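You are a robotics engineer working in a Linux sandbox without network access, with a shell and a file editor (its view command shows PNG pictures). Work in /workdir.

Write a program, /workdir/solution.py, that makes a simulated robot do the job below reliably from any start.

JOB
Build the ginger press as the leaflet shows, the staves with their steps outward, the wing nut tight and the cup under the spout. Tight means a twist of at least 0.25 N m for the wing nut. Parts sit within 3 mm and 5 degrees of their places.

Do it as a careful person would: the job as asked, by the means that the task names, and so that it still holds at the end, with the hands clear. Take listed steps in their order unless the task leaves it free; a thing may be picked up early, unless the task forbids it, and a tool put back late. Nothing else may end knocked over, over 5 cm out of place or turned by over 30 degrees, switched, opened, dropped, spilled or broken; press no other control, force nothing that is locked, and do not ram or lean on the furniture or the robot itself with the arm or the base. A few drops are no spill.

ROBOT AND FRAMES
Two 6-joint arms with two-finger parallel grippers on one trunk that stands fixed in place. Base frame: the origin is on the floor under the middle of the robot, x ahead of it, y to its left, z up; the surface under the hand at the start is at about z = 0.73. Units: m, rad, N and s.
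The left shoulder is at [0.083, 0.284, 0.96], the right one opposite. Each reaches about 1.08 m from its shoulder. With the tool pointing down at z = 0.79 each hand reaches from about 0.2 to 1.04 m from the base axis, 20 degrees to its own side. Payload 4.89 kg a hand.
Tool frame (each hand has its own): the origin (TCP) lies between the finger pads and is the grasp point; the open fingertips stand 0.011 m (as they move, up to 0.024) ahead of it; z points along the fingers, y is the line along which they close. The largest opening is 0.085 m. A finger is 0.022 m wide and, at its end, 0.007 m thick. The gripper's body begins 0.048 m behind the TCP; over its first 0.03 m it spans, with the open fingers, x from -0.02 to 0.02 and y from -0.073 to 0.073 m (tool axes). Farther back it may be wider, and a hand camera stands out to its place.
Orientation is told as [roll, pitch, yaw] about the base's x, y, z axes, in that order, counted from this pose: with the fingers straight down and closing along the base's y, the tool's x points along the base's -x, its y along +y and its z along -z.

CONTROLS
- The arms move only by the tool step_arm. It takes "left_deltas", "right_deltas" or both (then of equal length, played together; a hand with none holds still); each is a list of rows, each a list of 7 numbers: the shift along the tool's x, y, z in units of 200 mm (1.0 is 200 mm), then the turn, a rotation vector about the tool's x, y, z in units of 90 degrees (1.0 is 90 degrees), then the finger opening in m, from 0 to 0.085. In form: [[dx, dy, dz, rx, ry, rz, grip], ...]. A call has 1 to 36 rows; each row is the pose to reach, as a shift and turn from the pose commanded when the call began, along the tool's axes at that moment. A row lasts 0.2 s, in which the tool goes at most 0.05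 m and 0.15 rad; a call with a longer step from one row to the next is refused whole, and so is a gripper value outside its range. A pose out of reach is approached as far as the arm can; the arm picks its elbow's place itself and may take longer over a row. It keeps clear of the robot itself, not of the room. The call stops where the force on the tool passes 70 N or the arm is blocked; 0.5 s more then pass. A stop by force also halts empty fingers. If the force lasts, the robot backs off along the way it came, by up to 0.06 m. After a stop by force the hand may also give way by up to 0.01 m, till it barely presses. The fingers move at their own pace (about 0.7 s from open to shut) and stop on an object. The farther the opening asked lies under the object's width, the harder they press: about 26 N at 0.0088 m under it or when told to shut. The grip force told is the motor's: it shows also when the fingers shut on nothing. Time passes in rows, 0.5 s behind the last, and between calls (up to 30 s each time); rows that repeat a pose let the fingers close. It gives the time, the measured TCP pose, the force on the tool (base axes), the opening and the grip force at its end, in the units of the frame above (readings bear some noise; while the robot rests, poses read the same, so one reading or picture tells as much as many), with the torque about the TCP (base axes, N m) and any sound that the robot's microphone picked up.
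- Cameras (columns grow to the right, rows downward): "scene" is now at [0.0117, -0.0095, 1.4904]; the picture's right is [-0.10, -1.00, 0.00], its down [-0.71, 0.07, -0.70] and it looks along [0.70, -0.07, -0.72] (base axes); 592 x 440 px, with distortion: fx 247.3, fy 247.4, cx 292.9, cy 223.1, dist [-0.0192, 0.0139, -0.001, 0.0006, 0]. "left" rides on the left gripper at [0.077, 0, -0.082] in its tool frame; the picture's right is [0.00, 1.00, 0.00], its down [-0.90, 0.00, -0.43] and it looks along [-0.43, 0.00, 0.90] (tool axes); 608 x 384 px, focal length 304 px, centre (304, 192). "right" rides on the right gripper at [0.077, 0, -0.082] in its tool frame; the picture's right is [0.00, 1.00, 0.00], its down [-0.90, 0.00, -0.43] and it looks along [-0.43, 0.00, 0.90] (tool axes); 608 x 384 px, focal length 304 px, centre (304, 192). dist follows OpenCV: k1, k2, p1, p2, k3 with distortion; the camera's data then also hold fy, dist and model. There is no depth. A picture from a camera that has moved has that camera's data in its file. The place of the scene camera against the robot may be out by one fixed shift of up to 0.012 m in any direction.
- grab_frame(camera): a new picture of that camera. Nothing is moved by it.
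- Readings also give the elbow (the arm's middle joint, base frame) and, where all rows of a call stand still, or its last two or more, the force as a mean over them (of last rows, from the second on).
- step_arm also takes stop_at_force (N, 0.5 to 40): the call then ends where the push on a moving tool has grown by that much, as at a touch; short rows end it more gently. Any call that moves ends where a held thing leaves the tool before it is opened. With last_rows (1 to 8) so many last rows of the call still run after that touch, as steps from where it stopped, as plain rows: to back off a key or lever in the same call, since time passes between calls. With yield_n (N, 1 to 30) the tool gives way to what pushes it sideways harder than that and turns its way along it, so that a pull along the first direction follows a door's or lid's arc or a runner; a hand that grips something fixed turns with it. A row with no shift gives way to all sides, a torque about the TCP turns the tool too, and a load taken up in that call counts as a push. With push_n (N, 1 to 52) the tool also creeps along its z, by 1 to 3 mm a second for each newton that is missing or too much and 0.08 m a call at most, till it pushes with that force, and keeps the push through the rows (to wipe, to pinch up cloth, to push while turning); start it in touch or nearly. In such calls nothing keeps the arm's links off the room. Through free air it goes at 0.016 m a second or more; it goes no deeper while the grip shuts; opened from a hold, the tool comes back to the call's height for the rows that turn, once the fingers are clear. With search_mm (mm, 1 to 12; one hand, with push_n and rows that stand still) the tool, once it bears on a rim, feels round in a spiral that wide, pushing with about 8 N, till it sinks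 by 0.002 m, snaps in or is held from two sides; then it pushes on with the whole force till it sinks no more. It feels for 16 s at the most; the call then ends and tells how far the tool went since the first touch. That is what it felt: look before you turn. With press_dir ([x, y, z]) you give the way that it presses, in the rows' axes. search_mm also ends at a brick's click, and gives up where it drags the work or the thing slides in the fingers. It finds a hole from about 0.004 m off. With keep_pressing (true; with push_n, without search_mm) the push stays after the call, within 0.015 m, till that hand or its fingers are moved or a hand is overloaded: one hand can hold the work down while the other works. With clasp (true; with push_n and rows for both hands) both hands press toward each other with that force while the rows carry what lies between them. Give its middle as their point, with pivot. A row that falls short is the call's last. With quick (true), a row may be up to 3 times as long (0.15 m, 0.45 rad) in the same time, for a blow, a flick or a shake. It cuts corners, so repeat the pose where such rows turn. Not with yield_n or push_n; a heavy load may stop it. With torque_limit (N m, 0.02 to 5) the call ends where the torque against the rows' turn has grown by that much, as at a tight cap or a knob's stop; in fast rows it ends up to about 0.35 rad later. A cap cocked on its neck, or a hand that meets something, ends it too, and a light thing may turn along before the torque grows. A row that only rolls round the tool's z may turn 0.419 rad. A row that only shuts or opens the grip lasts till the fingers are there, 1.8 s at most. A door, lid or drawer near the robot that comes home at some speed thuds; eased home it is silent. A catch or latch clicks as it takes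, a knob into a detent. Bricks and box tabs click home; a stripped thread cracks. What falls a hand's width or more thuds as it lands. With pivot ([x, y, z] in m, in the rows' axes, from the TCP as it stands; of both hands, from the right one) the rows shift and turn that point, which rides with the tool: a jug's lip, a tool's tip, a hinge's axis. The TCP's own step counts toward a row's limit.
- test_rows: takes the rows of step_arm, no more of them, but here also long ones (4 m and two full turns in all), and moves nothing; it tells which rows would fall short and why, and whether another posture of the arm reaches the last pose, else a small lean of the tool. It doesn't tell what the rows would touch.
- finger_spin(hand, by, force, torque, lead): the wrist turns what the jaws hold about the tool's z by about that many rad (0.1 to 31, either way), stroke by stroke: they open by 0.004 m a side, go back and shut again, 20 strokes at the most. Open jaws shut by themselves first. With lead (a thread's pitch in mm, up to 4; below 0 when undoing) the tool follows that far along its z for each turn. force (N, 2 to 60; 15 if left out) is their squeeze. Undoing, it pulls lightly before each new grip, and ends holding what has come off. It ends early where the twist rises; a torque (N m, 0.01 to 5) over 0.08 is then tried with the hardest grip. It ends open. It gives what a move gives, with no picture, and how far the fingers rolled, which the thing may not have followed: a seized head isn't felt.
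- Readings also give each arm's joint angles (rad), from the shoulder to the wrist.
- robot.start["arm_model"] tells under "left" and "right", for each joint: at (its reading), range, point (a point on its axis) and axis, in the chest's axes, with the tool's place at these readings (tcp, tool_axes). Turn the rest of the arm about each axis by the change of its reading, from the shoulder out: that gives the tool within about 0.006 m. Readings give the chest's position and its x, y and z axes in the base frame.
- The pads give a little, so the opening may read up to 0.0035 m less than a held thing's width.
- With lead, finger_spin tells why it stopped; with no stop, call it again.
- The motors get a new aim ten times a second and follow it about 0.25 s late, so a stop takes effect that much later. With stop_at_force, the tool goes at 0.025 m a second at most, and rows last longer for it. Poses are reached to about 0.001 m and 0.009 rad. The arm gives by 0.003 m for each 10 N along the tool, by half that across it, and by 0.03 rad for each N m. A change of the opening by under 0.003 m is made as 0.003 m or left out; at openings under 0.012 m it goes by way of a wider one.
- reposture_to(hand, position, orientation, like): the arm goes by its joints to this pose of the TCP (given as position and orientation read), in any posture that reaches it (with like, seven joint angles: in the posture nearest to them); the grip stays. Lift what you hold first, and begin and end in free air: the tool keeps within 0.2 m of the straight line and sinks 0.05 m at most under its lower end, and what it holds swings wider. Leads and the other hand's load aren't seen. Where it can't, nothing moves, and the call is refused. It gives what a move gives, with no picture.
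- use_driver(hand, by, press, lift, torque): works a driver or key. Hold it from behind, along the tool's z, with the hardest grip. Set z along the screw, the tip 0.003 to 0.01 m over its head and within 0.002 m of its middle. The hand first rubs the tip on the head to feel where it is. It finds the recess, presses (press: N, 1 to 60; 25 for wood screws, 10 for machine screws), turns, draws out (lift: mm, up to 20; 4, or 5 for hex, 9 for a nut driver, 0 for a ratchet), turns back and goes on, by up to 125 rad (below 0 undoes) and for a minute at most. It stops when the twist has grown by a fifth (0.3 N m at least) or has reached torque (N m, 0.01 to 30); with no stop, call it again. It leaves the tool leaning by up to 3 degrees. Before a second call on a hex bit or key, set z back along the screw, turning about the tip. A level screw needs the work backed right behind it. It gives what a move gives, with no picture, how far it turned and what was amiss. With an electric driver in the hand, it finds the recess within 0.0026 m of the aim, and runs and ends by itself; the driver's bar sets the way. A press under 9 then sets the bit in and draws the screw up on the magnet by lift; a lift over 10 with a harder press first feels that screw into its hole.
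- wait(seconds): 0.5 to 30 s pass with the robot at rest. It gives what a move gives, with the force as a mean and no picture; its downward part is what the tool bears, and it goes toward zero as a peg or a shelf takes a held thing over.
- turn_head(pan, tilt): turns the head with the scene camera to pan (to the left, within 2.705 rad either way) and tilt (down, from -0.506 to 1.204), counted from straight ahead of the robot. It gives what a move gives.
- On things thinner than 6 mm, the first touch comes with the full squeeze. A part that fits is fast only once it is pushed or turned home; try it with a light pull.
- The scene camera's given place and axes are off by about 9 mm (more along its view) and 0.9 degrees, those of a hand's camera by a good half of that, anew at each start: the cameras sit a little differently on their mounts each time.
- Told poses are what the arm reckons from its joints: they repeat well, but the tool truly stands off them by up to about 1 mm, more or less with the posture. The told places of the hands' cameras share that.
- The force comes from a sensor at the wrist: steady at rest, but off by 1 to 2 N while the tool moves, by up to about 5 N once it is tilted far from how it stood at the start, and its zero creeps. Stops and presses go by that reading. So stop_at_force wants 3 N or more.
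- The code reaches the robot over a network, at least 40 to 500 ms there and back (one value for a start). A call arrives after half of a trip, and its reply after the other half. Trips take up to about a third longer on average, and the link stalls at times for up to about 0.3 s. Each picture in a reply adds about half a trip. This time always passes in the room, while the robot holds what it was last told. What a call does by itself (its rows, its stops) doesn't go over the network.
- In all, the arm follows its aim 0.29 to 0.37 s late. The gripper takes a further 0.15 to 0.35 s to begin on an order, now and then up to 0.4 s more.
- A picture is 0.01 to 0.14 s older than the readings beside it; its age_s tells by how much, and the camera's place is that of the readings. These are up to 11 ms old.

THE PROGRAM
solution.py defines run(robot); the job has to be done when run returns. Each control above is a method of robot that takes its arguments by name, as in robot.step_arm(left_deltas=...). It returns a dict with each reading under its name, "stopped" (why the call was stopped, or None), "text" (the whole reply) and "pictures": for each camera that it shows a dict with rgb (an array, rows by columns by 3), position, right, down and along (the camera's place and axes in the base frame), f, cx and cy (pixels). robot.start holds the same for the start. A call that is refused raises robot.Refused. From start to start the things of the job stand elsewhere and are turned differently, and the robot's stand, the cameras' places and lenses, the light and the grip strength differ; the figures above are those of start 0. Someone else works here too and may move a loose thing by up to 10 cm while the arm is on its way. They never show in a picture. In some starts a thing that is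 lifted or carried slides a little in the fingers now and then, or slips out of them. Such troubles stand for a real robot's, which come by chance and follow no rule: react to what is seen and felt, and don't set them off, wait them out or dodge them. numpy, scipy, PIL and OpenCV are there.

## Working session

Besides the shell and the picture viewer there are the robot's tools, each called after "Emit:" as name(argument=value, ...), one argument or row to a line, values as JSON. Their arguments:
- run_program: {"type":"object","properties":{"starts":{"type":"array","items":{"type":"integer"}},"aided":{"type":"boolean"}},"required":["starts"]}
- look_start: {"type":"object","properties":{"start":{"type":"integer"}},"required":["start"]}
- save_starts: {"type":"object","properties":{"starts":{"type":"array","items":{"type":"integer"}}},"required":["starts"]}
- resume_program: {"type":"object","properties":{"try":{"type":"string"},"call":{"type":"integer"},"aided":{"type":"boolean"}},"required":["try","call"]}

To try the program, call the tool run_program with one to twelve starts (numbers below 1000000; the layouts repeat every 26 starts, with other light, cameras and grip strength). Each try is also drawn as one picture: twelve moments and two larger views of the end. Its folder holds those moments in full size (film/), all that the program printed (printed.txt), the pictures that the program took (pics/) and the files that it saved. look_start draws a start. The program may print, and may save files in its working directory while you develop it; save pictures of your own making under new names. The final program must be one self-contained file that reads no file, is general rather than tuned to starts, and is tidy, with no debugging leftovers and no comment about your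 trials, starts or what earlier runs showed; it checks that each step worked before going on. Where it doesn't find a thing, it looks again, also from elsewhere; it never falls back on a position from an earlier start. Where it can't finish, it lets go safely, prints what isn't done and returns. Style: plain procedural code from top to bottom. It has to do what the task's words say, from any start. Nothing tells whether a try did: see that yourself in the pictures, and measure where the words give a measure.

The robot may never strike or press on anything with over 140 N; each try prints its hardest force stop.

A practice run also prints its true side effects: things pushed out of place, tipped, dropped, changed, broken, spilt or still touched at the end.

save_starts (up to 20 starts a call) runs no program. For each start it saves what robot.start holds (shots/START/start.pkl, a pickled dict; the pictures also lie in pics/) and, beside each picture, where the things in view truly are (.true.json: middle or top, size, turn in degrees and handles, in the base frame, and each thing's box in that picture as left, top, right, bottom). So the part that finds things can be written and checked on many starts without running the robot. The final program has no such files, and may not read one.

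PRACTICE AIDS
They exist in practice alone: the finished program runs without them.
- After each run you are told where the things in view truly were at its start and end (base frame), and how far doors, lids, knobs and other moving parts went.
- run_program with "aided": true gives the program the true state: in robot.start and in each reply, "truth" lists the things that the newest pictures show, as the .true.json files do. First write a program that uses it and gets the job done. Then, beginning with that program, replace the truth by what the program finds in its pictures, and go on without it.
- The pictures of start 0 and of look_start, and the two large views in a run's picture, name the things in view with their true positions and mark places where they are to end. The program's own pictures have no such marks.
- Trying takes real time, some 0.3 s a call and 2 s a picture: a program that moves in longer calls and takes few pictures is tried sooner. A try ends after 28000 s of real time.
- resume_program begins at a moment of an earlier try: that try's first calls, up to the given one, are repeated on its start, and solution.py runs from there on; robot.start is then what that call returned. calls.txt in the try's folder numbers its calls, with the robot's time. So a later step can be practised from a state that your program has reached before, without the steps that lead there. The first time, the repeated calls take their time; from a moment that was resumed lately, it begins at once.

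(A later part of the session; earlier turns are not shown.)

Emit:
run_program(
  starts=[5200,5203,5207,5208,5211,5213,5216,5219,5220,5221,5224,5225],
  aided=false,
)

```text
start 5200: the program ran to its end; ended at 1446 s after 685 calls; force stops 0; side effects: none; picture: runs/033_start5200/film.png
truly, at the start (base frame, m): stave middle [0.644, 0.311, 0.774], turned -6.0 degrees; stave middle [0.64, 0.27, 0.774], turned -6.0 degrees; stave middle [0.635, 0.228, 0.774], turned -6.0 degrees; stave middle [0.63, 0.186, 0.774], turned -6.0 degrees; stave middle [0.625, 0.144, 0.774], turned -6.0 degrees; stave middle [0.699, 0.305, 0.774], turned -6.0 degrees; stave middle [0.694, 0.263, 0.774], turned -6.0 degrees; stave middle [0.69, 0.222, 0.774], turned -6.0 degrees; stave middle [0.685, 0.18, 0.774], turned -6.0 degrees; stave middle [0.68, 0.138, 0.774], turned -6.0 degrees; wide hoop middle [0.825, 0.285, 0.737], turned 8.0 degrees; narrow hoop middle [0.978, 0.487, 0.737], turned 113.0 degrees; puck of grated ginger middle [0.636, -0.03, 0.74], turned 22.0 degrees; puck of grated ginger middle [0.907, -0.352, 0.74], turned 172.0 degrees; pressing plate middle [0.874, -0.195, 0.744], turned 38.0 degrees; pressing block middle [0.986, -0.136, 0.738], turned 57.0 degrees
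truly, at the end (base frame, m): stave middle [0.792, 0.045, 0.835], turned -180.0 degrees; stave middle [0.799, 0.067, 0.835], turned 144.0 degrees; stave middle [0.818, 0.009, 0.835], turned -108.0 degrees; stave middle [0.842, 0.009, 0.835], turned -72.0 degrees; stave middle [0.799, 0.023, 0.835], turned -144.0 degrees; stave middle [0.818, 0.081, 0.835], turned 108.0 degrees; wide hoop middle [0.83, 0.046, 0.817], turned -180.0 degrees; narrow hoop middle [0.83, 0.045, 0.862], turned 0.0 degrees; puck of grated ginger middle [0.83, 0.045, 0.82], turned 41.0 degrees; puck of grated ginger middle [0.83, 0.044, 0.84], turned -155.0 degrees; pressing plate middle [0.83, 0.045, 0.864], turned 45.0 degrees; pressing block middle [0.83, 0.045, 0.886], turned 89.0 degrees; thrust ring middle [0.829, 0.045, 0.9], turned -114.0 degrees; juice cup middle [0.83, -0.055, 0.76], turned -177.0 degrees; wing nut middle [0.83, 0.045, 0.921], turned -24.0 degrees; stave holder middle [0.662, 0.225, 0.74], turned -96.0 degrees
Trying again: there was no room to take the wing nut
The wing nut is tight, at a twist of 0.65 N m.
The press is built.

start 5203: the program ran to its end; ended at 1660 s after 798 calls; force stops 0; side effects: none; picture: runs/033_start5203/film.png
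truly, at the start (base frame, m): stave middle [0.727, 0.357, 0.774], turned 14.0 degrees; stave middle [0.737, 0.316, 0.774], turned 14.0 degrees; stave middle [0.747, 0.276, 0.774], turned 14.0 degrees; stave middle [0.757, 0.235, 0.774], turned 14.0 degrees; stave middle [0.767, 0.194, 0.774], turned 14.0 degrees; stave middle [0.78, 0.37, 0.774], turned 14.0 degrees; stave middle [0.79, 0.33, 0.774], turned 14.0 degrees; stave middle [0.8, 0.289, 0.774], turned 14.0 degrees; stave middle [0.81, 0.248, 0.774], turned 14.0 degrees; stave middle [0.82, 0.207, 0.774], turned 14.0 degrees; wide hoop middle [0.722, 0.002, 0.737], turned 17.0 degrees; narrow hoop middle [0.972, 0.369, 0.737], turned -7.0 degrees; puck of grated ginger middle [0.929, -0.397, 0.74], turned 70.0 degrees; puck of grated ginger middle [0.919, -0.201, 0.74], turned 136.0 degrees; pressing plate middle [1.012, -0.038, 0.744], turned -76.0 degrees; pressing block middle [0.813, -0.456, 0.738], turned -65.0 degrees
truly, at the end (base frame, m): stave middle [0.849, -0.027, 0.835], turned -144.0 degrees; stave middle [0.868, -0.041, 0.835], turned -108.0 degrees; stave middle [0.892, -0.041, 0.835], turned -72.0 degrees; stave middle [0.868, 0.031, 0.835], turned 108.0 degrees; stave middle [0.849, 0.017, 0.835], turned 144.0 degrees; stave middle [0.842, -0.005, 0.835], turned 180.0 degrees; wide hoop middle [0.88, -0.005, 0.817], turned 180.0 degrees; narrow hoop middle [0.88, -0.005, 0.862], turned -180.0 degrees; puck of grated ginger middle [0.88, -0.005, 0.84], turned 99.0 degrees; puck of grated ginger middle [0.881, -0.006, 0.82], turned 135.0 degrees; pressing plate middle [0.879, -0.005, 0.864], turned -47.0 degrees; pressing block middle [0.88, -0.005, 0.886], turned -90.0 degrees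; thrust ring middle [0.88, -0.005, 0.9], turned -96.0 degrees; juice cup middle [0.88, -0.104, 0.76], turned -39.0 degrees; wing nut middle [0.88, -0.005, 0.921], turned -161.0 degrees; stave holder middle [0.774, 0.282, 0.74], turned -76.0 degrees
Trying again: the puck has shifted
Trying again: the puck slipped out of the right hand
Trying again: there was no room to take the plate
The wing nut is tight, at a twist of 0.65 N m.
The press is built.

start 5207: the program ran to its end; ended at 1954 s after 761 calls; force stops 0; side effects: none; picture: runs/033_start5207/film.png
truly, at the start (base frame, m): stave middle [0.673, 0.438, 0.774], turned 0.0 degrees; stave middle [0.674, 0.396, 0.774], turned 0.0 degrees; stave middle [0.674, 0.354, 0.774], turned 0.0 degrees; stave middle [0.674, 0.312, 0.774], turned 0.0 degrees; stave middle [0.675, 0.27, 0.774], turned 0.0 degrees; stave middle [0.728, 0.438, 0.774], turned 0.0 degrees; stave middle [0.729, 0.396, 0.774], turned 0.0 degrees; stave middle [0.729, 0.354, 0.774], turned 0.0 degrees; stave middle [0.729, 0.312, 0.774], turned 0.0 degrees; stave middle [0.73, 0.27, 0.774], turned 0.0 degrees; wide hoop middle [0.881, 0.289, 0.737], turned -36.0 degrees; narrow hoop middle [0.93, 0.465, 0.737], turned 165.0 degrees; puck of grated ginger middle [0.771, -0.158, 0.74], turned 15.0 degrees; puck of grated ginger middle [0.866, -0.223, 0.74], turned 162.0 degrees; pressing plate middle [0.872, -0.116, 0.744], turned -40.0 degrees; pressing block middle [0.652, -0.229, 0.738], turned -82.0 degrees
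truly, at the end (base frame, m): stave middle [0.792, 0.095, 0.835], turned 180.0 degrees; stave middle [0.799, 0.118, 0.835], turned 144.0 degrees; stave middle [0.818, 0.059, 0.835], turned -108.0 degrees; stave middle [0.842, 0.059, 0.835], turned -72.0 degrees; stave middle [0.861, 0.117, 0.835], turned 36.0 degrees; stave middle [0.799, 0.073, 0.835], turned -144.0 degrees; stave middle [0.818, 0.131, 0.835], turned 108.0 degrees; stave middle [0.842, 0.131, 0.835], turned 73.0 degrees; wide hoop middle [0.83, 0.096, 0.817], turned -1.0 degrees; narrow hoop middle [0.83, 0.095, 0.862], turned -1.0 degrees; puck of grated ginger middle [0.83, 0.096, 0.82], turned 28.0 degrees; puck of grated ginger middle [0.829, 0.095, 0.84], turned -165.0 degrees; pressing plate middle [0.829, 0.095, 0.864], turned -13.0 degrees; pressing block middle [0.83, 0.095, 0.886], turned -90.0 degrees; thrust ring middle [0.83, 0.095, 0.9], turned -84.0 degrees; juice cup middle [0.829, -0.004, 0.76], turned -85.0 degrees
Trying again: the stave slipped out of the left hand
Trying again: the stave slipped out of the left hand
Trying again: there was no room to take the wing nut
Trying again: there was no room to take the wing nut
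Trying again: the wing nut slipped out of the left hand
The wing nut is tight, at a twist of 0.65 N m.
The press is built.

start 5208: the program ran to its end; ended at 1413 s after 656 calls; force stops 0; side effects: none; picture: runs/033_start5208/film.png
truly, at the start (base frame, m): stave middle [0.729, 0.455, 0.774], turned 10.0 degrees; stave middle [0.737, 0.414, 0.774], turned 10.0 degrees; stave middle [0.744, 0.372, 0.774], turned 10.0 degrees; stave middle [0.751, 0.331, 0.774], turned 10.0 degrees; stave middle [0.758, 0.289, 0.774], turned 10.0 degrees; stave middle [0.784, 0.464, 0.774], turned 10.0 degrees; stave middle [0.791, 0.423, 0.774], turned 10.0 degrees; stave middle [0.798, 0.381, 0.774], turned 10.0 degrees; stave middle [0.805, 0.34, 0.774], turned 10.0 degrees; stave middle [0.812, 0.299, 0.774], turned 10.0 degrees; wide hoop middle [0.928, 0.259, 0.737], turned -88.0 degrees; narrow hoop middle [0.991, 0.494, 0.737], turned -45.0 degrees; puck of grated ginger middle [0.858, -0.147, 0.74], turned 71.0 degrees; puck of grated ginger middle [0.976, -0.209, 0.74], turned 70.0 degrees; pressing plate middle [0.85, -0.399, 0.744], turned 104.0 degrees; pressing block middle [0.669, 0.045, 0.738], turned 38.0 degrees
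truly, at the end (base frame, m): stave middle [0.799, 0.073, 0.835], turned -144.0 degrees; stave middle [0.818, 0.059, 0.835], turned -109.0 degrees; stave middle [0.799, 0.118, 0.835], turned 144.0 degrees; stave middle [0.792, 0.095, 0.835], turned -180.0 degrees; stave middle [0.818, 0.131, 0.835], turned 108.0 degrees; stave middle [0.842, 0.059, 0.835], turned -72.0 degrees; wide hoop middle [0.83, 0.096, 0.817], turned 180.0 degrees; narrow hoop middle [0.83, 0.095, 0.862], turned 180.0 degrees; puck of grated ginger middle [0.831, 0.094, 0.82], turned 89.0 degrees; puck of grated ginger middle [0.831, 0.095, 0.84], turned 98.0 degrees; pressing plate middle [0.83, 0.095, 0.864], turned 164.0 degrees; pressing block middle [0.831, 0.095, 0.886], turned -89.0 degrees; thrust ring middle [0.83, 0.094, 0.9], turned -102.0 degrees; juice cup middle [0.83, -0.005, 0.76], turned 145.0 degrees; wing nut middle [0.83, 0.095, 0.921], turned -154.0 degrees; stave holder middle [0.771, 0.377, 0.74], turned -80.0 degrees
The wing nut is tight, at a twist of 0.52 N m.
The press is built.

start 5211: the program ran to its end; ended at 1416 s after 654 calls; force stops 0; side effects: none; picture: runs/033_start5211/film.png
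truly, at the start (base frame, m): stave middle [0.664, 0.401, 0.774], turned -3.0 degrees; stave middle [0.661, 0.359, 0.774], turned -3.0 degrees; stave middle [0.659, 0.317, 0.774], turned -3.0 degrees; stave middle [0.657, 0.275, 0.774], turned -3.0 degrees; stave middle [0.655, 0.233, 0.774], turned -3.0 degrees; stave middle [0.718, 0.398, 0.774], turned -3.0 degrees; stave middle [0.716, 0.356, 0.774], turned -3.0 degrees; stave middle [0.714, 0.314, 0.774], turned -3.0 degrees; stave middle [0.712, 0.272, 0.774], turned -3.0 degrees; stave middle [0.71, 0.23, 0.774], turned -3.0 degrees; wide hoop middle [0.901, 0.224, 0.737], turned -91.0 degrees; narrow hoop middle [0.874, 0.43, 0.737], turned -105.0 degrees; puck of grated ginger middle [0.727, -0.165, 0.74], turned 152.0 degrees; puck of grated ginger middle [0.73, -0.276, 0.74], turned 11.0 degrees; pressing plate middle [0.932, -0.136, 0.744], turned -6.0 degrees; pressing block middle [0.816, -0.39, 0.738], turned -169.0 degrees
truly, at the end (base frame, m): stave middle [0.792, 0.045, 0.835], turned 180.0 degrees; stave middle [0.799, 0.067, 0.835], turned 144.0 degrees; stave middle [0.818, 0.009, 0.835], turned -108.0 degrees; stave middle [0.799, 0.023, 0.835], turned -144.0 degrees; stave middle [0.818, 0.081, 0.835], turned 108.0 degrees; stave middle [0.842, 0.009, 0.835], turned -73.0 degrees; wide hoop middle [0.831, 0.045, 0.817], turned 180.0 degrees; narrow hoop middle [0.83, 0.044, 0.862], turned -1.0 degrees; puck of grated ginger middle [0.829, 0.044, 0.84], turned 165.0 degrees; puck of grated ginger middle [0.829, 0.044, 0.82], turned 40.0 degrees; pressing plate middle [0.83, 0.045, 0.864], turned 21.0 degrees; pressing block middle [0.831, 0.045, 0.886], turned -91.0 degrees; thrust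 ring middle [0.83, 0.045, 0.9], turned 121.0 degrees; juice cup middle [0.83, -0.055, 0.76], turned 126.0 degrees; wing nut middle [0.83, 0.045, 0.921], turned 155.0 degrees; stave holder middle [0.687, 0.316, 0.74], turned -93.0 degrees
The wing nut is tight, at a twist of 0.65 N m.
The press is built.

start 5213: the program ran to its end; ended at 1884 s after 917 calls; force stops 0; side effects: none; picture: runs/033_start5213/film.png
truly, at the start (base frame, m): stave middle [0.789, 0.254, 0.774], turned -28.0 degrees; stave middle [0.769, 0.217, 0.774], turned -28.0 degrees; stave middle [0.75, 0.18, 0.774], turned -28.0 degrees; stave middle [0.73, 0.143, 0.774], turned -28.0 degrees; stave middle [0.71, 0.106, 0.774], turned -28.0 degrees; stave middle [0.838, 0.228, 0.774], turned -28.0 degrees; stave middle [0.818, 0.191, 0.774], turned -28.0 degrees; stave middle [0.798, 0.154, 0.774], turned -28.0 degrees; stave middle [0.778, 0.117, 0.774], turned -28.0 degrees; stave middle [0.758, 0.08, 0.774], turned -28.0 degrees; wide hoop middle [0.97, 0.141, 0.737], turned 8.0 degrees; narrow hoop middle [1.026, 0.325, 0.737], turned -176.0 degrees; puck of grated ginger middle [0.713, -0.121, 0.74], turned -55.0 degrees; puck of grated ginger middle [0.833, -0.292, 0.74], turned -1.0 degrees; pressing plate middle [1.008, -0.21, 0.744], turned 142.0 degrees; pressing block middle [0.758, -0.36, 0.738], turned -70.0 degrees
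truly, at the end (base frame, m): stave middle [0.849, -0.033, 0.835], turned 145.0 degrees; stave middle [0.85, -0.077, 0.835], turned -144.0 degrees; stave middle [0.869, -0.092, 0.835], turned -108.0 degrees; stave middle [0.842, -0.055, 0.835], turned -180.0 degrees; stave middle [0.868, -0.019, 0.835], turned 108.0 degrees; stave middle [0.892, -0.091, 0.835], turned -72.0 degrees; wide hoop middle [0.879, -0.055, 0.817], turned 0.0 degrees; narrow hoop middle [0.88, -0.055, 0.862], turned 0.0 degrees; puck of grated ginger middle [0.88, -0.054, 0.84], turned -54.0 degrees; puck of grated ginger middle [0.88, -0.055, 0.82], turned 17.0 degrees; pressing plate middle [0.881, -0.055, 0.864], turned 140.0 degrees; pressing block middle [0.88, -0.055, 0.886], turned -91.0 degrees; thrust ring middle [0.88, -0.055, 0.9], turned 174.0 degrees; juice cup middle [0.881, -0.155, 0.76], turned -15.0 degrees; wing nut middle [0.88, -0.055, 0.921], turned -162.0 degrees
Trying again: the narrow hoop isn't where it was
Trying again: the narrow hoop has slid too far in the hand
The wing nut is tight, at a twist of 0.45 N m.
The press is built.

start 5216: the program ran to its end; ended at 1606 s after 821 calls; force stops 0; side effects: none; picture: runs/033_start5216/film.png
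truly, at the start (base frame, m): stave middle [0.776, 0.346, 0.774], turned 3.0 degrees; stave middle [0.778, 0.304, 0.774], turned 3.0 degrees; stave middle [0.78, 0.262, 0.774], turned 3.0 degrees; stave middle [0.782, 0.22, 0.774], turned 3.0 degrees; stave middle [0.784, 0.178, 0.774], turned 3.0 degrees; stave middle [0.831, 0.349, 0.774], turned 3.0 degrees; stave middle [0.833, 0.307, 0.774], turned 3.0 degrees; stave middle [0.835, 0.265, 0.774], turned 3.0 degrees; stave middle [0.837, 0.223, 0.774], turned 3.0 degrees; stave middle [0.839, 0.181, 0.774], turned 3.0 degrees; wide hoop middle [0.973, 0.284, 0.737], turned -104.0 degrees; narrow hoop middle [0.856, 0.472, 0.737], turned -108.0 degrees; puck of grated ginger middle [0.704, -0.241, 0.74], turned 16.0 degrees; puck of grated ginger middle [0.726, 0.057, 0.74], turned -177.0 degrees; pressing plate middle [0.984, -0.309, 0.744], turned -175.0 degrees; pressing block middle [0.725, -0.359, 0.738], turned -6.0 degrees
truly, at the end (base frame, m): stave middle [0.849, 0.067, 0.835], turned 144.0 degrees; stave middle [0.849, 0.023, 0.835], turned -144.0 degrees; stave middle [0.842, 0.045, 0.835], turned -180.0 degrees; stave middle [0.892, 0.009, 0.835], turned -72.0 degrees; stave middle [0.868, 0.009, 0.835], turned -108.0 degrees; wide hoop middle [0.88, 0.045, 0.817], turned 180.0 degrees; narrow hoop middle [0.88, 0.045, 0.862], turned -1.0 degrees; puck of grated ginger middle [0.88, 0.045, 0.84], turned 30.0 degrees; puck of grated ginger middle [0.879, 0.046, 0.82], turned -172.0 degrees; pressing plate middle [0.88, 0.045, 0.864], turned -150.0 degrees; pressing block middle [0.879, 0.045, 0.886], turned 89.0 degrees; thrust ring middle [0.88, 0.046, 0.9], turned 74.0 degrees; juice cup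 middle [0.88, -0.055, 0.76], turned -139.0 degrees; wing nut middle [0.88, 0.045, 0.921], turned 157.0 degrees; stave holder middle [0.808, 0.263, 0.74], turned -87.0 degrees
Trying again: the wing nut isn't where it was
The wing nut is tight, at a twist of 0.65 N m.
The press is built.

start 5219: the program ran to its end; ended at 1408 s after 660 calls; force stops 0; side effects: none; picture: runs/033_start5219/film.png
truly, at the start (base frame, m): stave middle [0.704, 0.27, 0.774], turned -23.0 degrees; stave middle [0.688, 0.232, 0.774], turned -23.0 degrees; stave middle [0.672, 0.193, 0.774], turned -23.0 degrees; stave middle [0.655, 0.154, 0.774], turned -23.0 degrees; stave middle [0.639, 0.115, 0.774], turned -23.0 degrees; stave middle [0.755, 0.249, 0.774], turned -23.0 degrees; stave middle [0.739, 0.21, 0.774], turned -23.0 degrees; stave middle [0.722, 0.172, 0.774], turned -23.0 degrees; stave middle [0.706, 0.133, 0.774], turned -23.0 degrees; stave middle [0.69, 0.094, 0.774], turned -23.0 degrees; wide hoop middle [0.913, 0.193, 0.737], turned -168.0 degrees; narrow hoop middle [0.9, 0.378, 0.737], turned 166.0 degrees; puck of grated ginger middle [0.715, -0.525, 0.74], turned 79.0 degrees; puck of grated ginger middle [0.765, -0.32, 0.74], turned -91.0 degrees; pressing plate middle [0.969, -0.279, 0.744], turned 114.0 degrees; pressing block middle [0.723, -0.214, 0.738], turned 86.0 degrees
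truly, at the end (base frame, m): stave middle [0.799, 0.017, 0.835], turned 144.0 degrees; stave middle [0.792, -0.005, 0.835], turned 180.0 degrees; stave middle [0.818, -0.041, 0.835], turned -108.0 degrees; stave middle [0.799, -0.027, 0.835], turned -144.0 degrees; stave middle [0.818, 0.031, 0.835], turned 108.0 degrees; stave middle [0.841, -0.041, 0.835], turned -72.0 degrees; wide hoop middle [0.83, -0.005, 0.817], turned 180.0 degrees; narrow hoop middle [0.83, -0.006, 0.862], turned 179.0 degrees; puck of grated ginger middle [0.829, -0.005, 0.82], turned 121.0 degrees; puck of grated ginger middle [0.83, -0.005, 0.84], turned -75.0 degrees; pressing plate middle [0.831, -0.005, 0.864], turned 134.0 degrees; pressing block middle [0.83, -0.006, 0.886], turned 90.0 degrees; thrust ring middle [0.83, -0.005, 0.9], turned -179.0 degrees; juice cup middle [0.83, -0.104, 0.76], turned -122.0 degrees; wing nut middle [0.83, -0.005, 0.921], turned -164.0 degrees; stave holder middle [0.697, 0.182, 0.74], turned -113.0 degrees
The wing nut is tight, at a twist of 0.65 N m.
The press is built.

start 5220: the program ran to its end; ended at 1906 s after 919 calls; force stops 0; side effects: none; picture: runs/033_start5220/film.png
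truly, at the start (base frame, m): stave middle [0.74, 0.3, 0.774], turned -4.0 degrees; stave middle [0.737, 0.258, 0.774], turned -4.0 degrees; stave middle [0.735, 0.216, 0.774], turned -4.0 degrees; stave middle [0.732, 0.174, 0.774], turned -4.0 degrees; stave middle [0.729, 0.132, 0.774], turned -4.0 degrees; stave middle [0.795, 0.296, 0.774], turned -4.0 degrees; stave middle [0.792, 0.254, 0.774], turned -4.0 degrees; stave middle [0.789, 0.213, 0.774], turned -4.0 degrees; stave middle [0.787, 0.171, 0.774], turned -4.0 degrees; stave middle [0.784, 0.129, 0.774], turned -4.0 degrees; wide hoop middle [1.045, 0.127, 0.737], turned 135.0 degrees; narrow hoop middle [0.931, 0.38, 0.737], turned -122.0 degrees; puck of grated ginger middle [0.854, -0.244, 0.74], turned 103.0 degrees; puck of grated ginger middle [0.767, -0.125, 0.74], turned 72.0 degrees; pressing plate middle [0.806, -0.39, 0.744], turned 87.0 degrees; pressing block middle [0.725, -0.308, 0.738], turned 53.0 degrees
truly, at the end (base frame, m): stave middle [0.899, 0.017, 0.835], turned 144.0 degrees; stave middle [0.892, -0.005, 0.835], turned -180.0 degrees; stave middle [0.918, -0.042, 0.835], turned -108.0 degrees; stave middle [0.942, 0.031, 0.835], turned 72.0 degrees; stave middle [0.96, 0.017, 0.835], turned 36.0 degrees; stave middle [0.918, 0.031, 0.835], turned 108.0 degrees; stave middle [0.899, -0.028, 0.835], turned -144.0 degrees; stave middle [0.942, -0.041, 0.835], turned -72.0 degrees; wide hoop middle [0.93, -0.004, 0.817], turned 0.0 degrees; narrow hoop middle [0.93, -0.005, 0.862], turned -180.0 degrees; puck of grated ginger middle [0.93, -0.005, 0.84], turned 118.0 degrees; puck of grated ginger middle [0.929, -0.006, 0.82], turned 85.0 degrees; pressing plate middle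 [0.93, -0.005, 0.864], turned 100.0 degrees; pressing block middle [0.93, -0.005, 0.886], turned 89.0 degrees; thrust ring middle [0.93, -0.005, 0.9], turned 111.0 degrees; juice cup middle [0.931, -0.104, 0.76], turned 110.0 degrees
Trying again: the wide hoop has slid too far in the hand
The wing nut is tight, at a twist of 0.65 N m.
The press is built.

start 5221: the program ran to its end; ended at 1440 s after 674 calls; force stops 0; side effects: none; picture: runs/033_start5221/film.png
truly, at the start (base frame, m): stave middle [0.664, 0.25, 0.774], turned 6.0 degrees; stave middle [0.668, 0.208, 0.774], turned 6.0 degrees; stave middle [0.673, 0.166, 0.774], turned 6.0 degrees; stave middle [0.677, 0.125, 0.774], turned 6.0 degrees; stave middle [0.682, 0.083, 0.774], turned 6.0 degrees; stave middle [0.719, 0.256, 0.774], turned 6.0 degrees; stave middle [0.723, 0.214, 0.774], turned 6.0 degrees; stave middle [0.728, 0.172, 0.774], turned 6.0 degrees; stave middle [0.732, 0.13, 0.774], turned 6.0 degrees; stave middle [0.736, 0.089, 0.774], turned 6.0 degrees; wide hoop middle [0.664, -0.03, 0.737], turned -91.0 degrees; narrow hoop middle [0.931, 0.293, 0.737], turned -68.0 degrees; puck of grated ginger middle [0.767, -0.552, 0.74], turned -10.0 degrees; puck of grated ginger middle [0.694, -0.331, 0.74], turned -78.0 degrees; pressing plate middle [0.691, -0.201, 0.744], turned 64.0 degrees; pressing block middle [0.641, -0.432, 0.738], turned 51.0 degrees
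truly, at the end (base frame, m): stave middle [0.799, -0.033, 0.835], turned 144.0 degrees; stave middle [0.818, -0.091, 0.835], turned -108.0 degrees; stave middle [0.818, -0.019, 0.835], turned 108.0 degrees; stave middle [0.792, -0.055, 0.835], turned -180.0 degrees; stave middle [0.799, -0.077, 0.835], turned -144.0 degrees; stave middle [0.842, -0.091, 0.835], turned -71.0 degrees; wide hoop middle [0.83, -0.056, 0.817], turned 0.0 degrees; narrow hoop middle [0.83, -0.055, 0.862], turned -180.0 degrees; puck of grated ginger middle [0.83, -0.056, 0.82], turned 19.0 degrees; puck of grated ginger middle [0.83, -0.056, 0.84], turned -54.0 degrees; pressing plate middle [0.83, -0.055, 0.864], turned 68.0 degrees; pressing block middle [0.83, -0.056, 0.886], turned 89.0 degrees; thrust ring middle [0.829, -0.055, 0.9], turned 44.0 degrees; juice cup middle [0.829, -0.156, 0.76], turned 122.0 degrees; wing nut middle [0.83, -0.055, 0.921], turned 15.0 degrees
The wing nut is tight, at a twist of 0.65 N m.
The press is built.

start 5224: the program ran to its end; ended at 1922 s after 873 calls; force stops 0; side effects: none; picture: runs/033_start5224/film.png
truly, at the start (base frame, m): stave middle [0.712, 0.263, 0.774], turned -8.0 degrees; stave middle [0.706, 0.222, 0.774], turned -8.0 degrees; stave middle [0.7, 0.18, 0.774], turned -8.0 degrees; stave middle [0.694, 0.138, 0.774], turned -8.0 degrees; stave middle [0.688, 0.097, 0.774], turned -8.0 degrees; stave middle [0.767, 0.255, 0.774], turned -8.0 degrees; stave middle [0.761, 0.213, 0.774], turned -8.0 degrees; stave middle [0.754, 0.172, 0.774], turned -8.0 degrees; stave middle [0.748, 0.13, 0.774], turned -8.0 degrees; stave middle [0.742, 0.089, 0.774], turned -8.0 degrees; wide hoop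 middle [0.897, 0.143, 0.737], turned -155.0 degrees; narrow hoop middle [0.826, 0.379, 0.737], turned -75.0 degrees; puck of grated ginger middle [0.751, -0.066, 0.74], turned 51.0 degrees; puck of grated ginger middle [0.998, -0.112, 0.74], turned -147.0 degrees; pressing plate middle [0.71, -0.22, 0.744], turned 119.0 degrees; pressing block middle [0.885, -0.44, 0.738], turned -90.0 degrees
truly, at the end (base frame, m): stave middle [0.85, -0.033, 0.835], turned 144.0 degrees; stave middle [0.849, -0.077, 0.835], turned -144.0 degrees; stave middle [0.868, -0.091, 0.835], turned -108.0 degrees; stave middle [0.842, -0.055, 0.835], turned 180.0 degrees; stave middle [0.868, -0.019, 0.835], turned 108.0 degrees; stave middle [0.892, -0.091, 0.835], turned -72.0 degrees; wide hoop middle [0.879, -0.055, 0.817], turned 179.0 degrees; narrow hoop middle [0.881, -0.055, 0.862], turned -180.0 degrees; puck of grated ginger middle [0.879, -0.054, 0.82], turned 54.0 degrees; puck of grated ginger middle [0.881, -0.055, 0.84], turned 152.0 degrees; pressing plate middle [0.879, -0.055, 0.864], turned 117.0 degrees; pressing block middle [0.879, -0.055, 0.886], turned -91.0 degrees; thrust ring middle [0.88, -0.055, 0.9], turned 42.0 degrees; juice cup middle [0.88, -0.155, 0.76], turned -53.0 degrees; wing nut middle [0.88, -0.055, 0.921], turned -177.0 degrees
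Trying again: the plate isn't where it was
Trying again: the block slipped out of the right hand
The wing nut is tight, at a twist of 0.48 N m.
The press is built.

start 5225: the program ran to its end; ended at 1757 s after 840 calls; force stops 0; side effects: none; picture: runs/033_start5225/film.png
truly, at the start (base frame, m): stave middle [0.776, 0.249, 0.774], turned -32.0 degrees; stave middle [0.754, 0.213, 0.774], turned -32.0 degrees; stave middle [0.732, 0.177, 0.774], turned -32.0 degrees; stave middle [0.709, 0.142, 0.774], turned -32.0 degrees; stave middle [0.687, 0.106, 0.774], turned -32.0 degrees; stave middle [0.823, 0.219, 0.774], turned -32.0 degrees; stave middle [0.801, 0.184, 0.774], turned -32.0 degrees; stave middle [0.778, 0.148, 0.774], turned -32.0 degrees; stave middle [0.756, 0.113, 0.774], turned -32.0 degrees; stave middle [0.733, 0.077, 0.774], turned -32.0 degrees; wide hoop middle [0.951, 0.162, 0.737], turned -90.0 degrees; narrow hoop middle [0.818, 0.384, 0.737], turned 179.0 degrees; puck of grated ginger middle [0.72, -0.049, 0.74], turned 173.0 degrees; puck of grated ginger middle [0.929, -0.275, 0.74], turned -104.0 degrees; pressing plate middle [1.023, -0.157, 0.744], turned 164.0 degrees; pressing block middle [0.743, -0.351, 0.738], turned 18.0 degrees
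truly, at the end (base frame, m): stave middle [0.849, -0.033, 0.835], turned 144.0 degrees; stave middle [0.85, -0.077, 0.835], turned -144.0 degrees; stave middle [0.868, -0.091, 0.835], turned -108.0 degrees; stave middle [0.892, -0.091, 0.835], turned -72.0 degrees; stave middle [0.842, -0.055, 0.835], turned 179.0 degrees; stave middle [0.868, -0.019, 0.835], turned 108.0 degrees; wide hoop middle [0.881, -0.055, 0.817], turned 0.0 degrees; narrow hoop middle [0.88, -0.055, 0.862], turned 0.0 degrees; puck of grated ginger middle [0.879, -0.055, 0.82], turned 175.0 degrees; puck of grated ginger middle [0.879, -0.055, 0.84], turned -91.0 degrees; pressing plate middle [0.88, -0.055, 0.864], turned -120.0 degrees; pressing block middle [0.88, -0.055, 0.886], turned 89.0 degrees; thrust ring middle [0.88, -0.055, 0.9], turned 65.0 degrees; juice cup middle [0.88, -0.155, 0.76], turned 113.0 degrees; wing nut middle [0.88, -0.055, 0.921], turned -164.0 degrees
Trying again: the wing nut slipped out of the right hand
The wing nut is tight, at a twist of 0.57 N m.
The press is built.
```

```bash
cd /workdir; export P='{3:(.88,-.005),7:(.83,.095),11:(.83,.045),13:(.88,-.055),19:(.83,-.005),21:(.83,-.055),24:(.88,-.055),25:(.88,-.055)}'; python3 dev/ends.py 033 cup; python3 dev/ends.py 033 press; cmp solution.py dev/solution_033.py && echo same; wc -l solution.py; ls -la view/end_*.png
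```

```text
same
2514 solution.py
-rw-r--r-- 1 agent agent 2095719 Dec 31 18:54 view/end_cup.png
-rw-r--r-- 1 agent agent 2385629 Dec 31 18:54 view/end_press.png
```

View /workdir/view/end_cup.png

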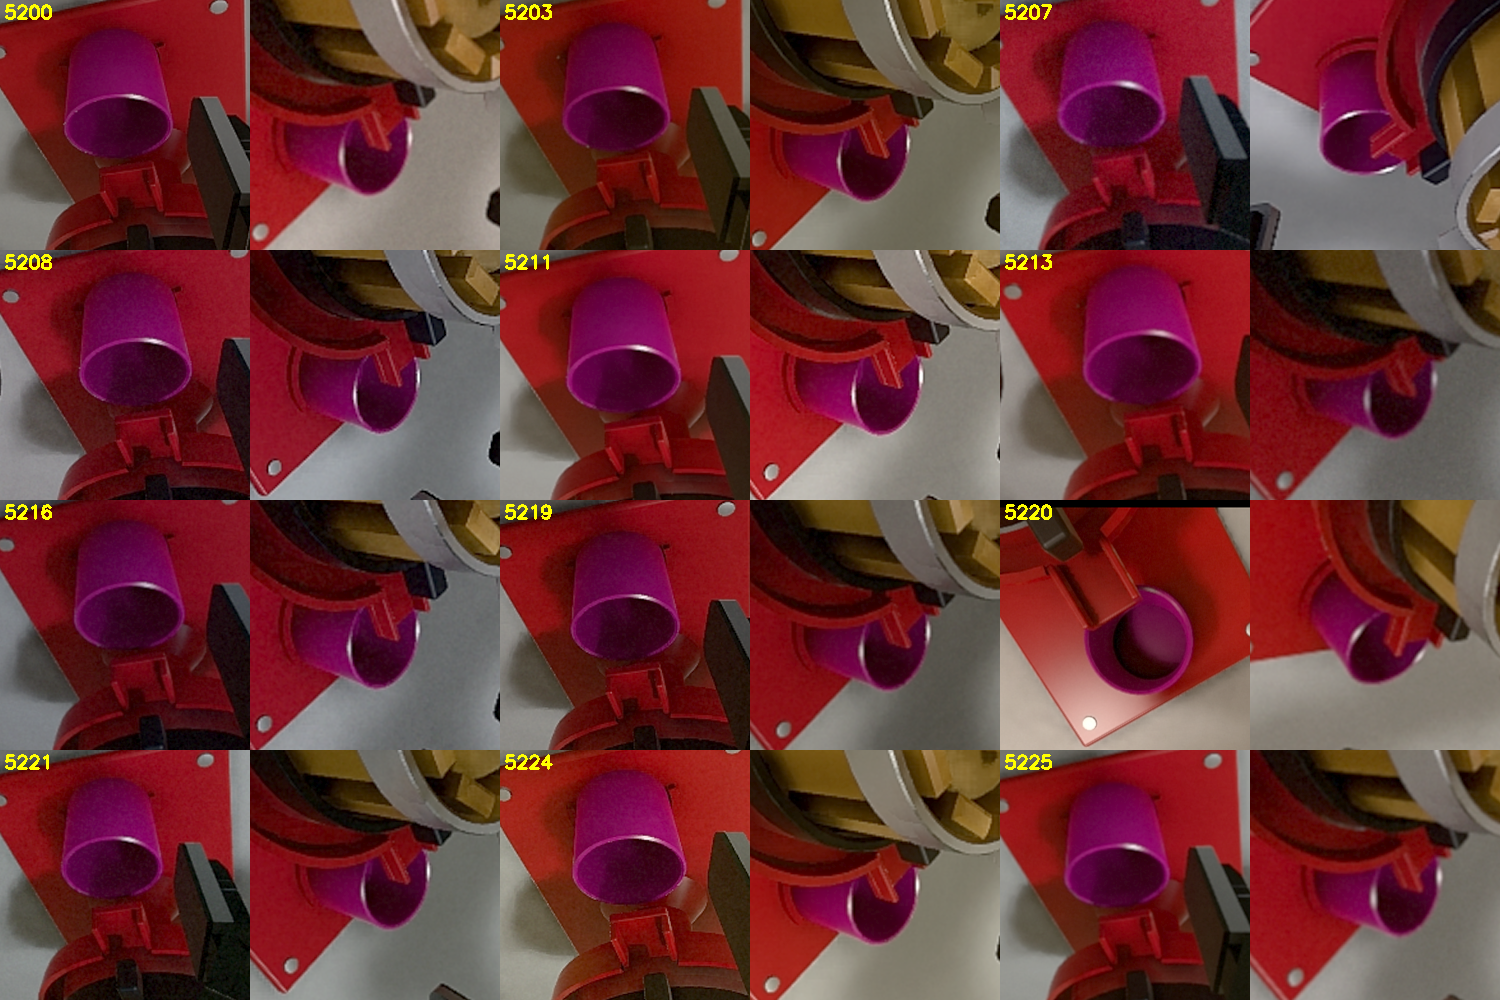

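View /workdir/view/end_press.png

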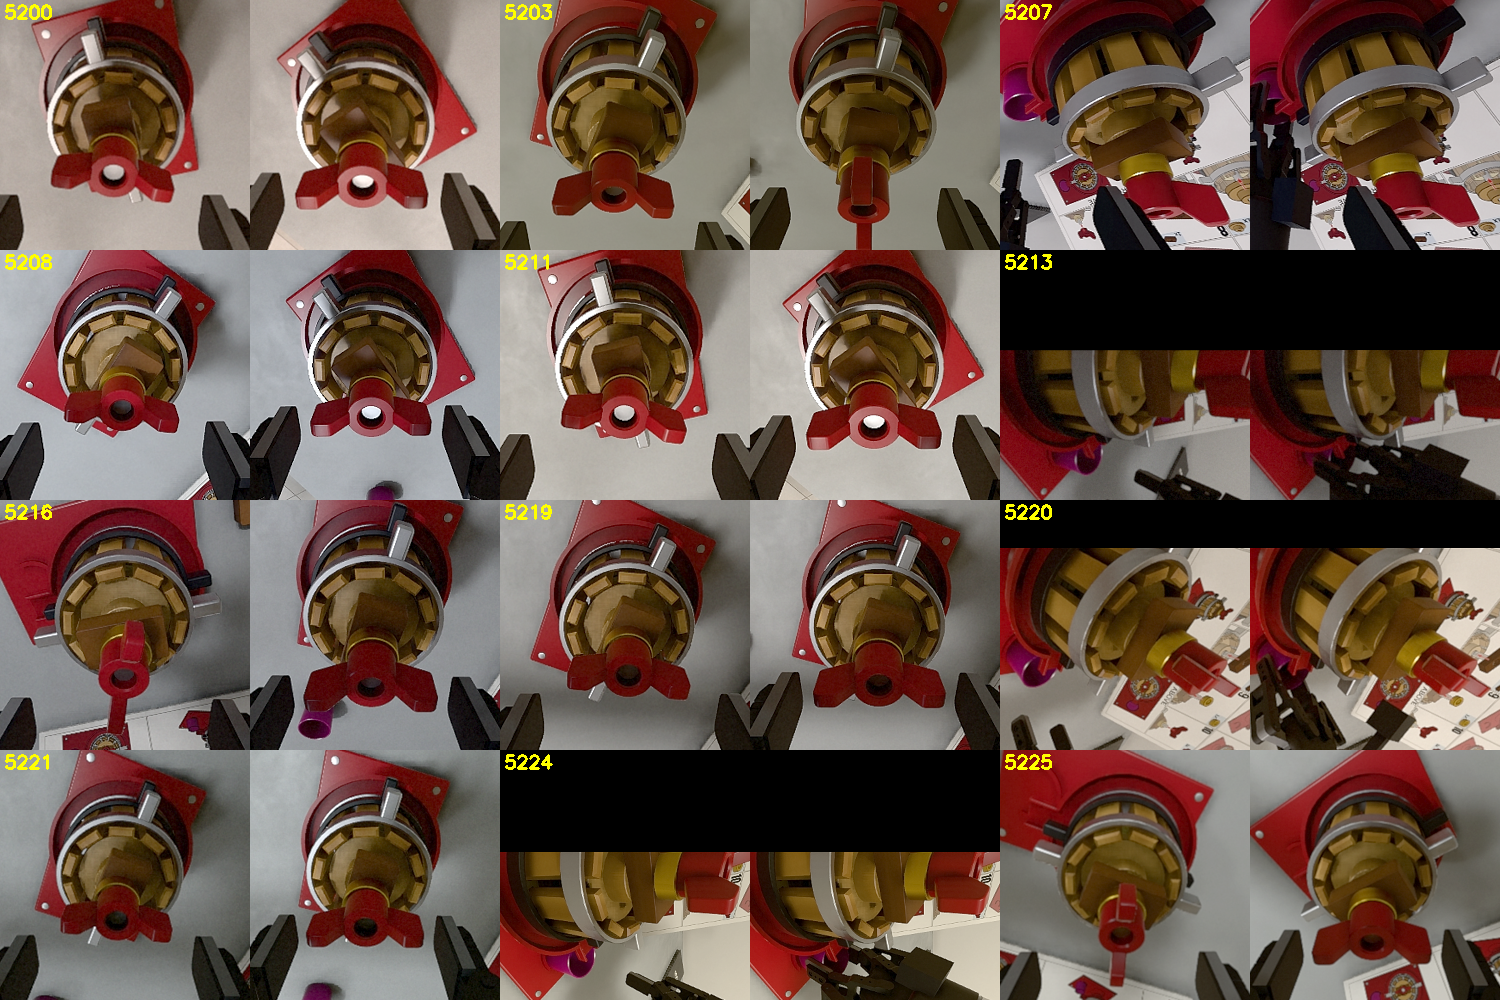

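```bash
cd /workdir; python3 -m py_compile solution.py && echo compiles; grep -nE "open\(|pickle|truth|imwrite|\.save\(|np\.load|TODO|debug" solution.py | head; echo ---; ls -d */ | head -40; echo ---; for d in $(find . -maxdepth 3 -type d -name '*033*' | sort); do if [ -f $d/printed.txt ]; then echo "== $d"; cat $d/printed.txt | cut -c1-170; fi; done | head -220
```

```text
compiles
---
__pycache__/
dev/
pics/
runs/
shots/
src/
start0/
view/
---
== ./runs/033_start5200
Trying again: there was no room to take the wing nut
The wing nut is tight, at a twist of 0.65 N m.
The press is built.
== ./runs/033_start5203
Trying again: the puck has shifted
Trying again: the puck slipped out of the right hand
Trying again: there was no room to take the plate
The wing nut is tight, at a twist of 0.65 N m.
The press is built.
== ./runs/033_start5207
Trying again: the stave slipped out of the left hand
Trying again: the stave slipped out of the left hand
Trying again: there was no room to take the wing nut
Trying again: there was no room to take the wing nut
Trying again: the wing nut slipped out of the left hand
The wing nut is tight, at a twist of 0.65 N m.
The press is built.
== ./runs/033_start5208
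The wing nut is tight, at a twist of 0.52 N m.
The press is built.
== ./runs/033_start5211
The wing nut is tight, at a twist of 0.65 N m.
The press is built.
== ./runs/033_start5213
Trying again: the narrow hoop isn't where it was
Trying again: the narrow hoop has slid too far in the hand
The wing nut is tight, at a twist of 0.45 N m.
The press is built.
== ./runs/033_start5216
Trying again: the wing nut isn't where it was
The wing nut is tight, at a twist of 0.65 N m.
The press is built.
== ./runs/033_start5219
The wing nut is tight, at a twist of 0.65 N m.
The press is built.
== ./runs/033_start5220
Trying again: the wide hoop has slid too far in the hand
The wing nut is tight, at a twist of 0.65 N m.
The press is built.
== ./runs/033_start5221
The wing nut is tight, at a twist of 0.65 N m.
The press is built.
== ./runs/033_start5224
Trying again: the plate isn't where it was
Trying again: the block slipped out of the right hand
The wing nut is tight, at a twist of 0.48 N m.
The press is built.
== ./runs/033_start5225
Trying again: the wing nut slipped out of the right hand
The wing nut is tight, at a twist of 0.57 N m.
The press is built.
```

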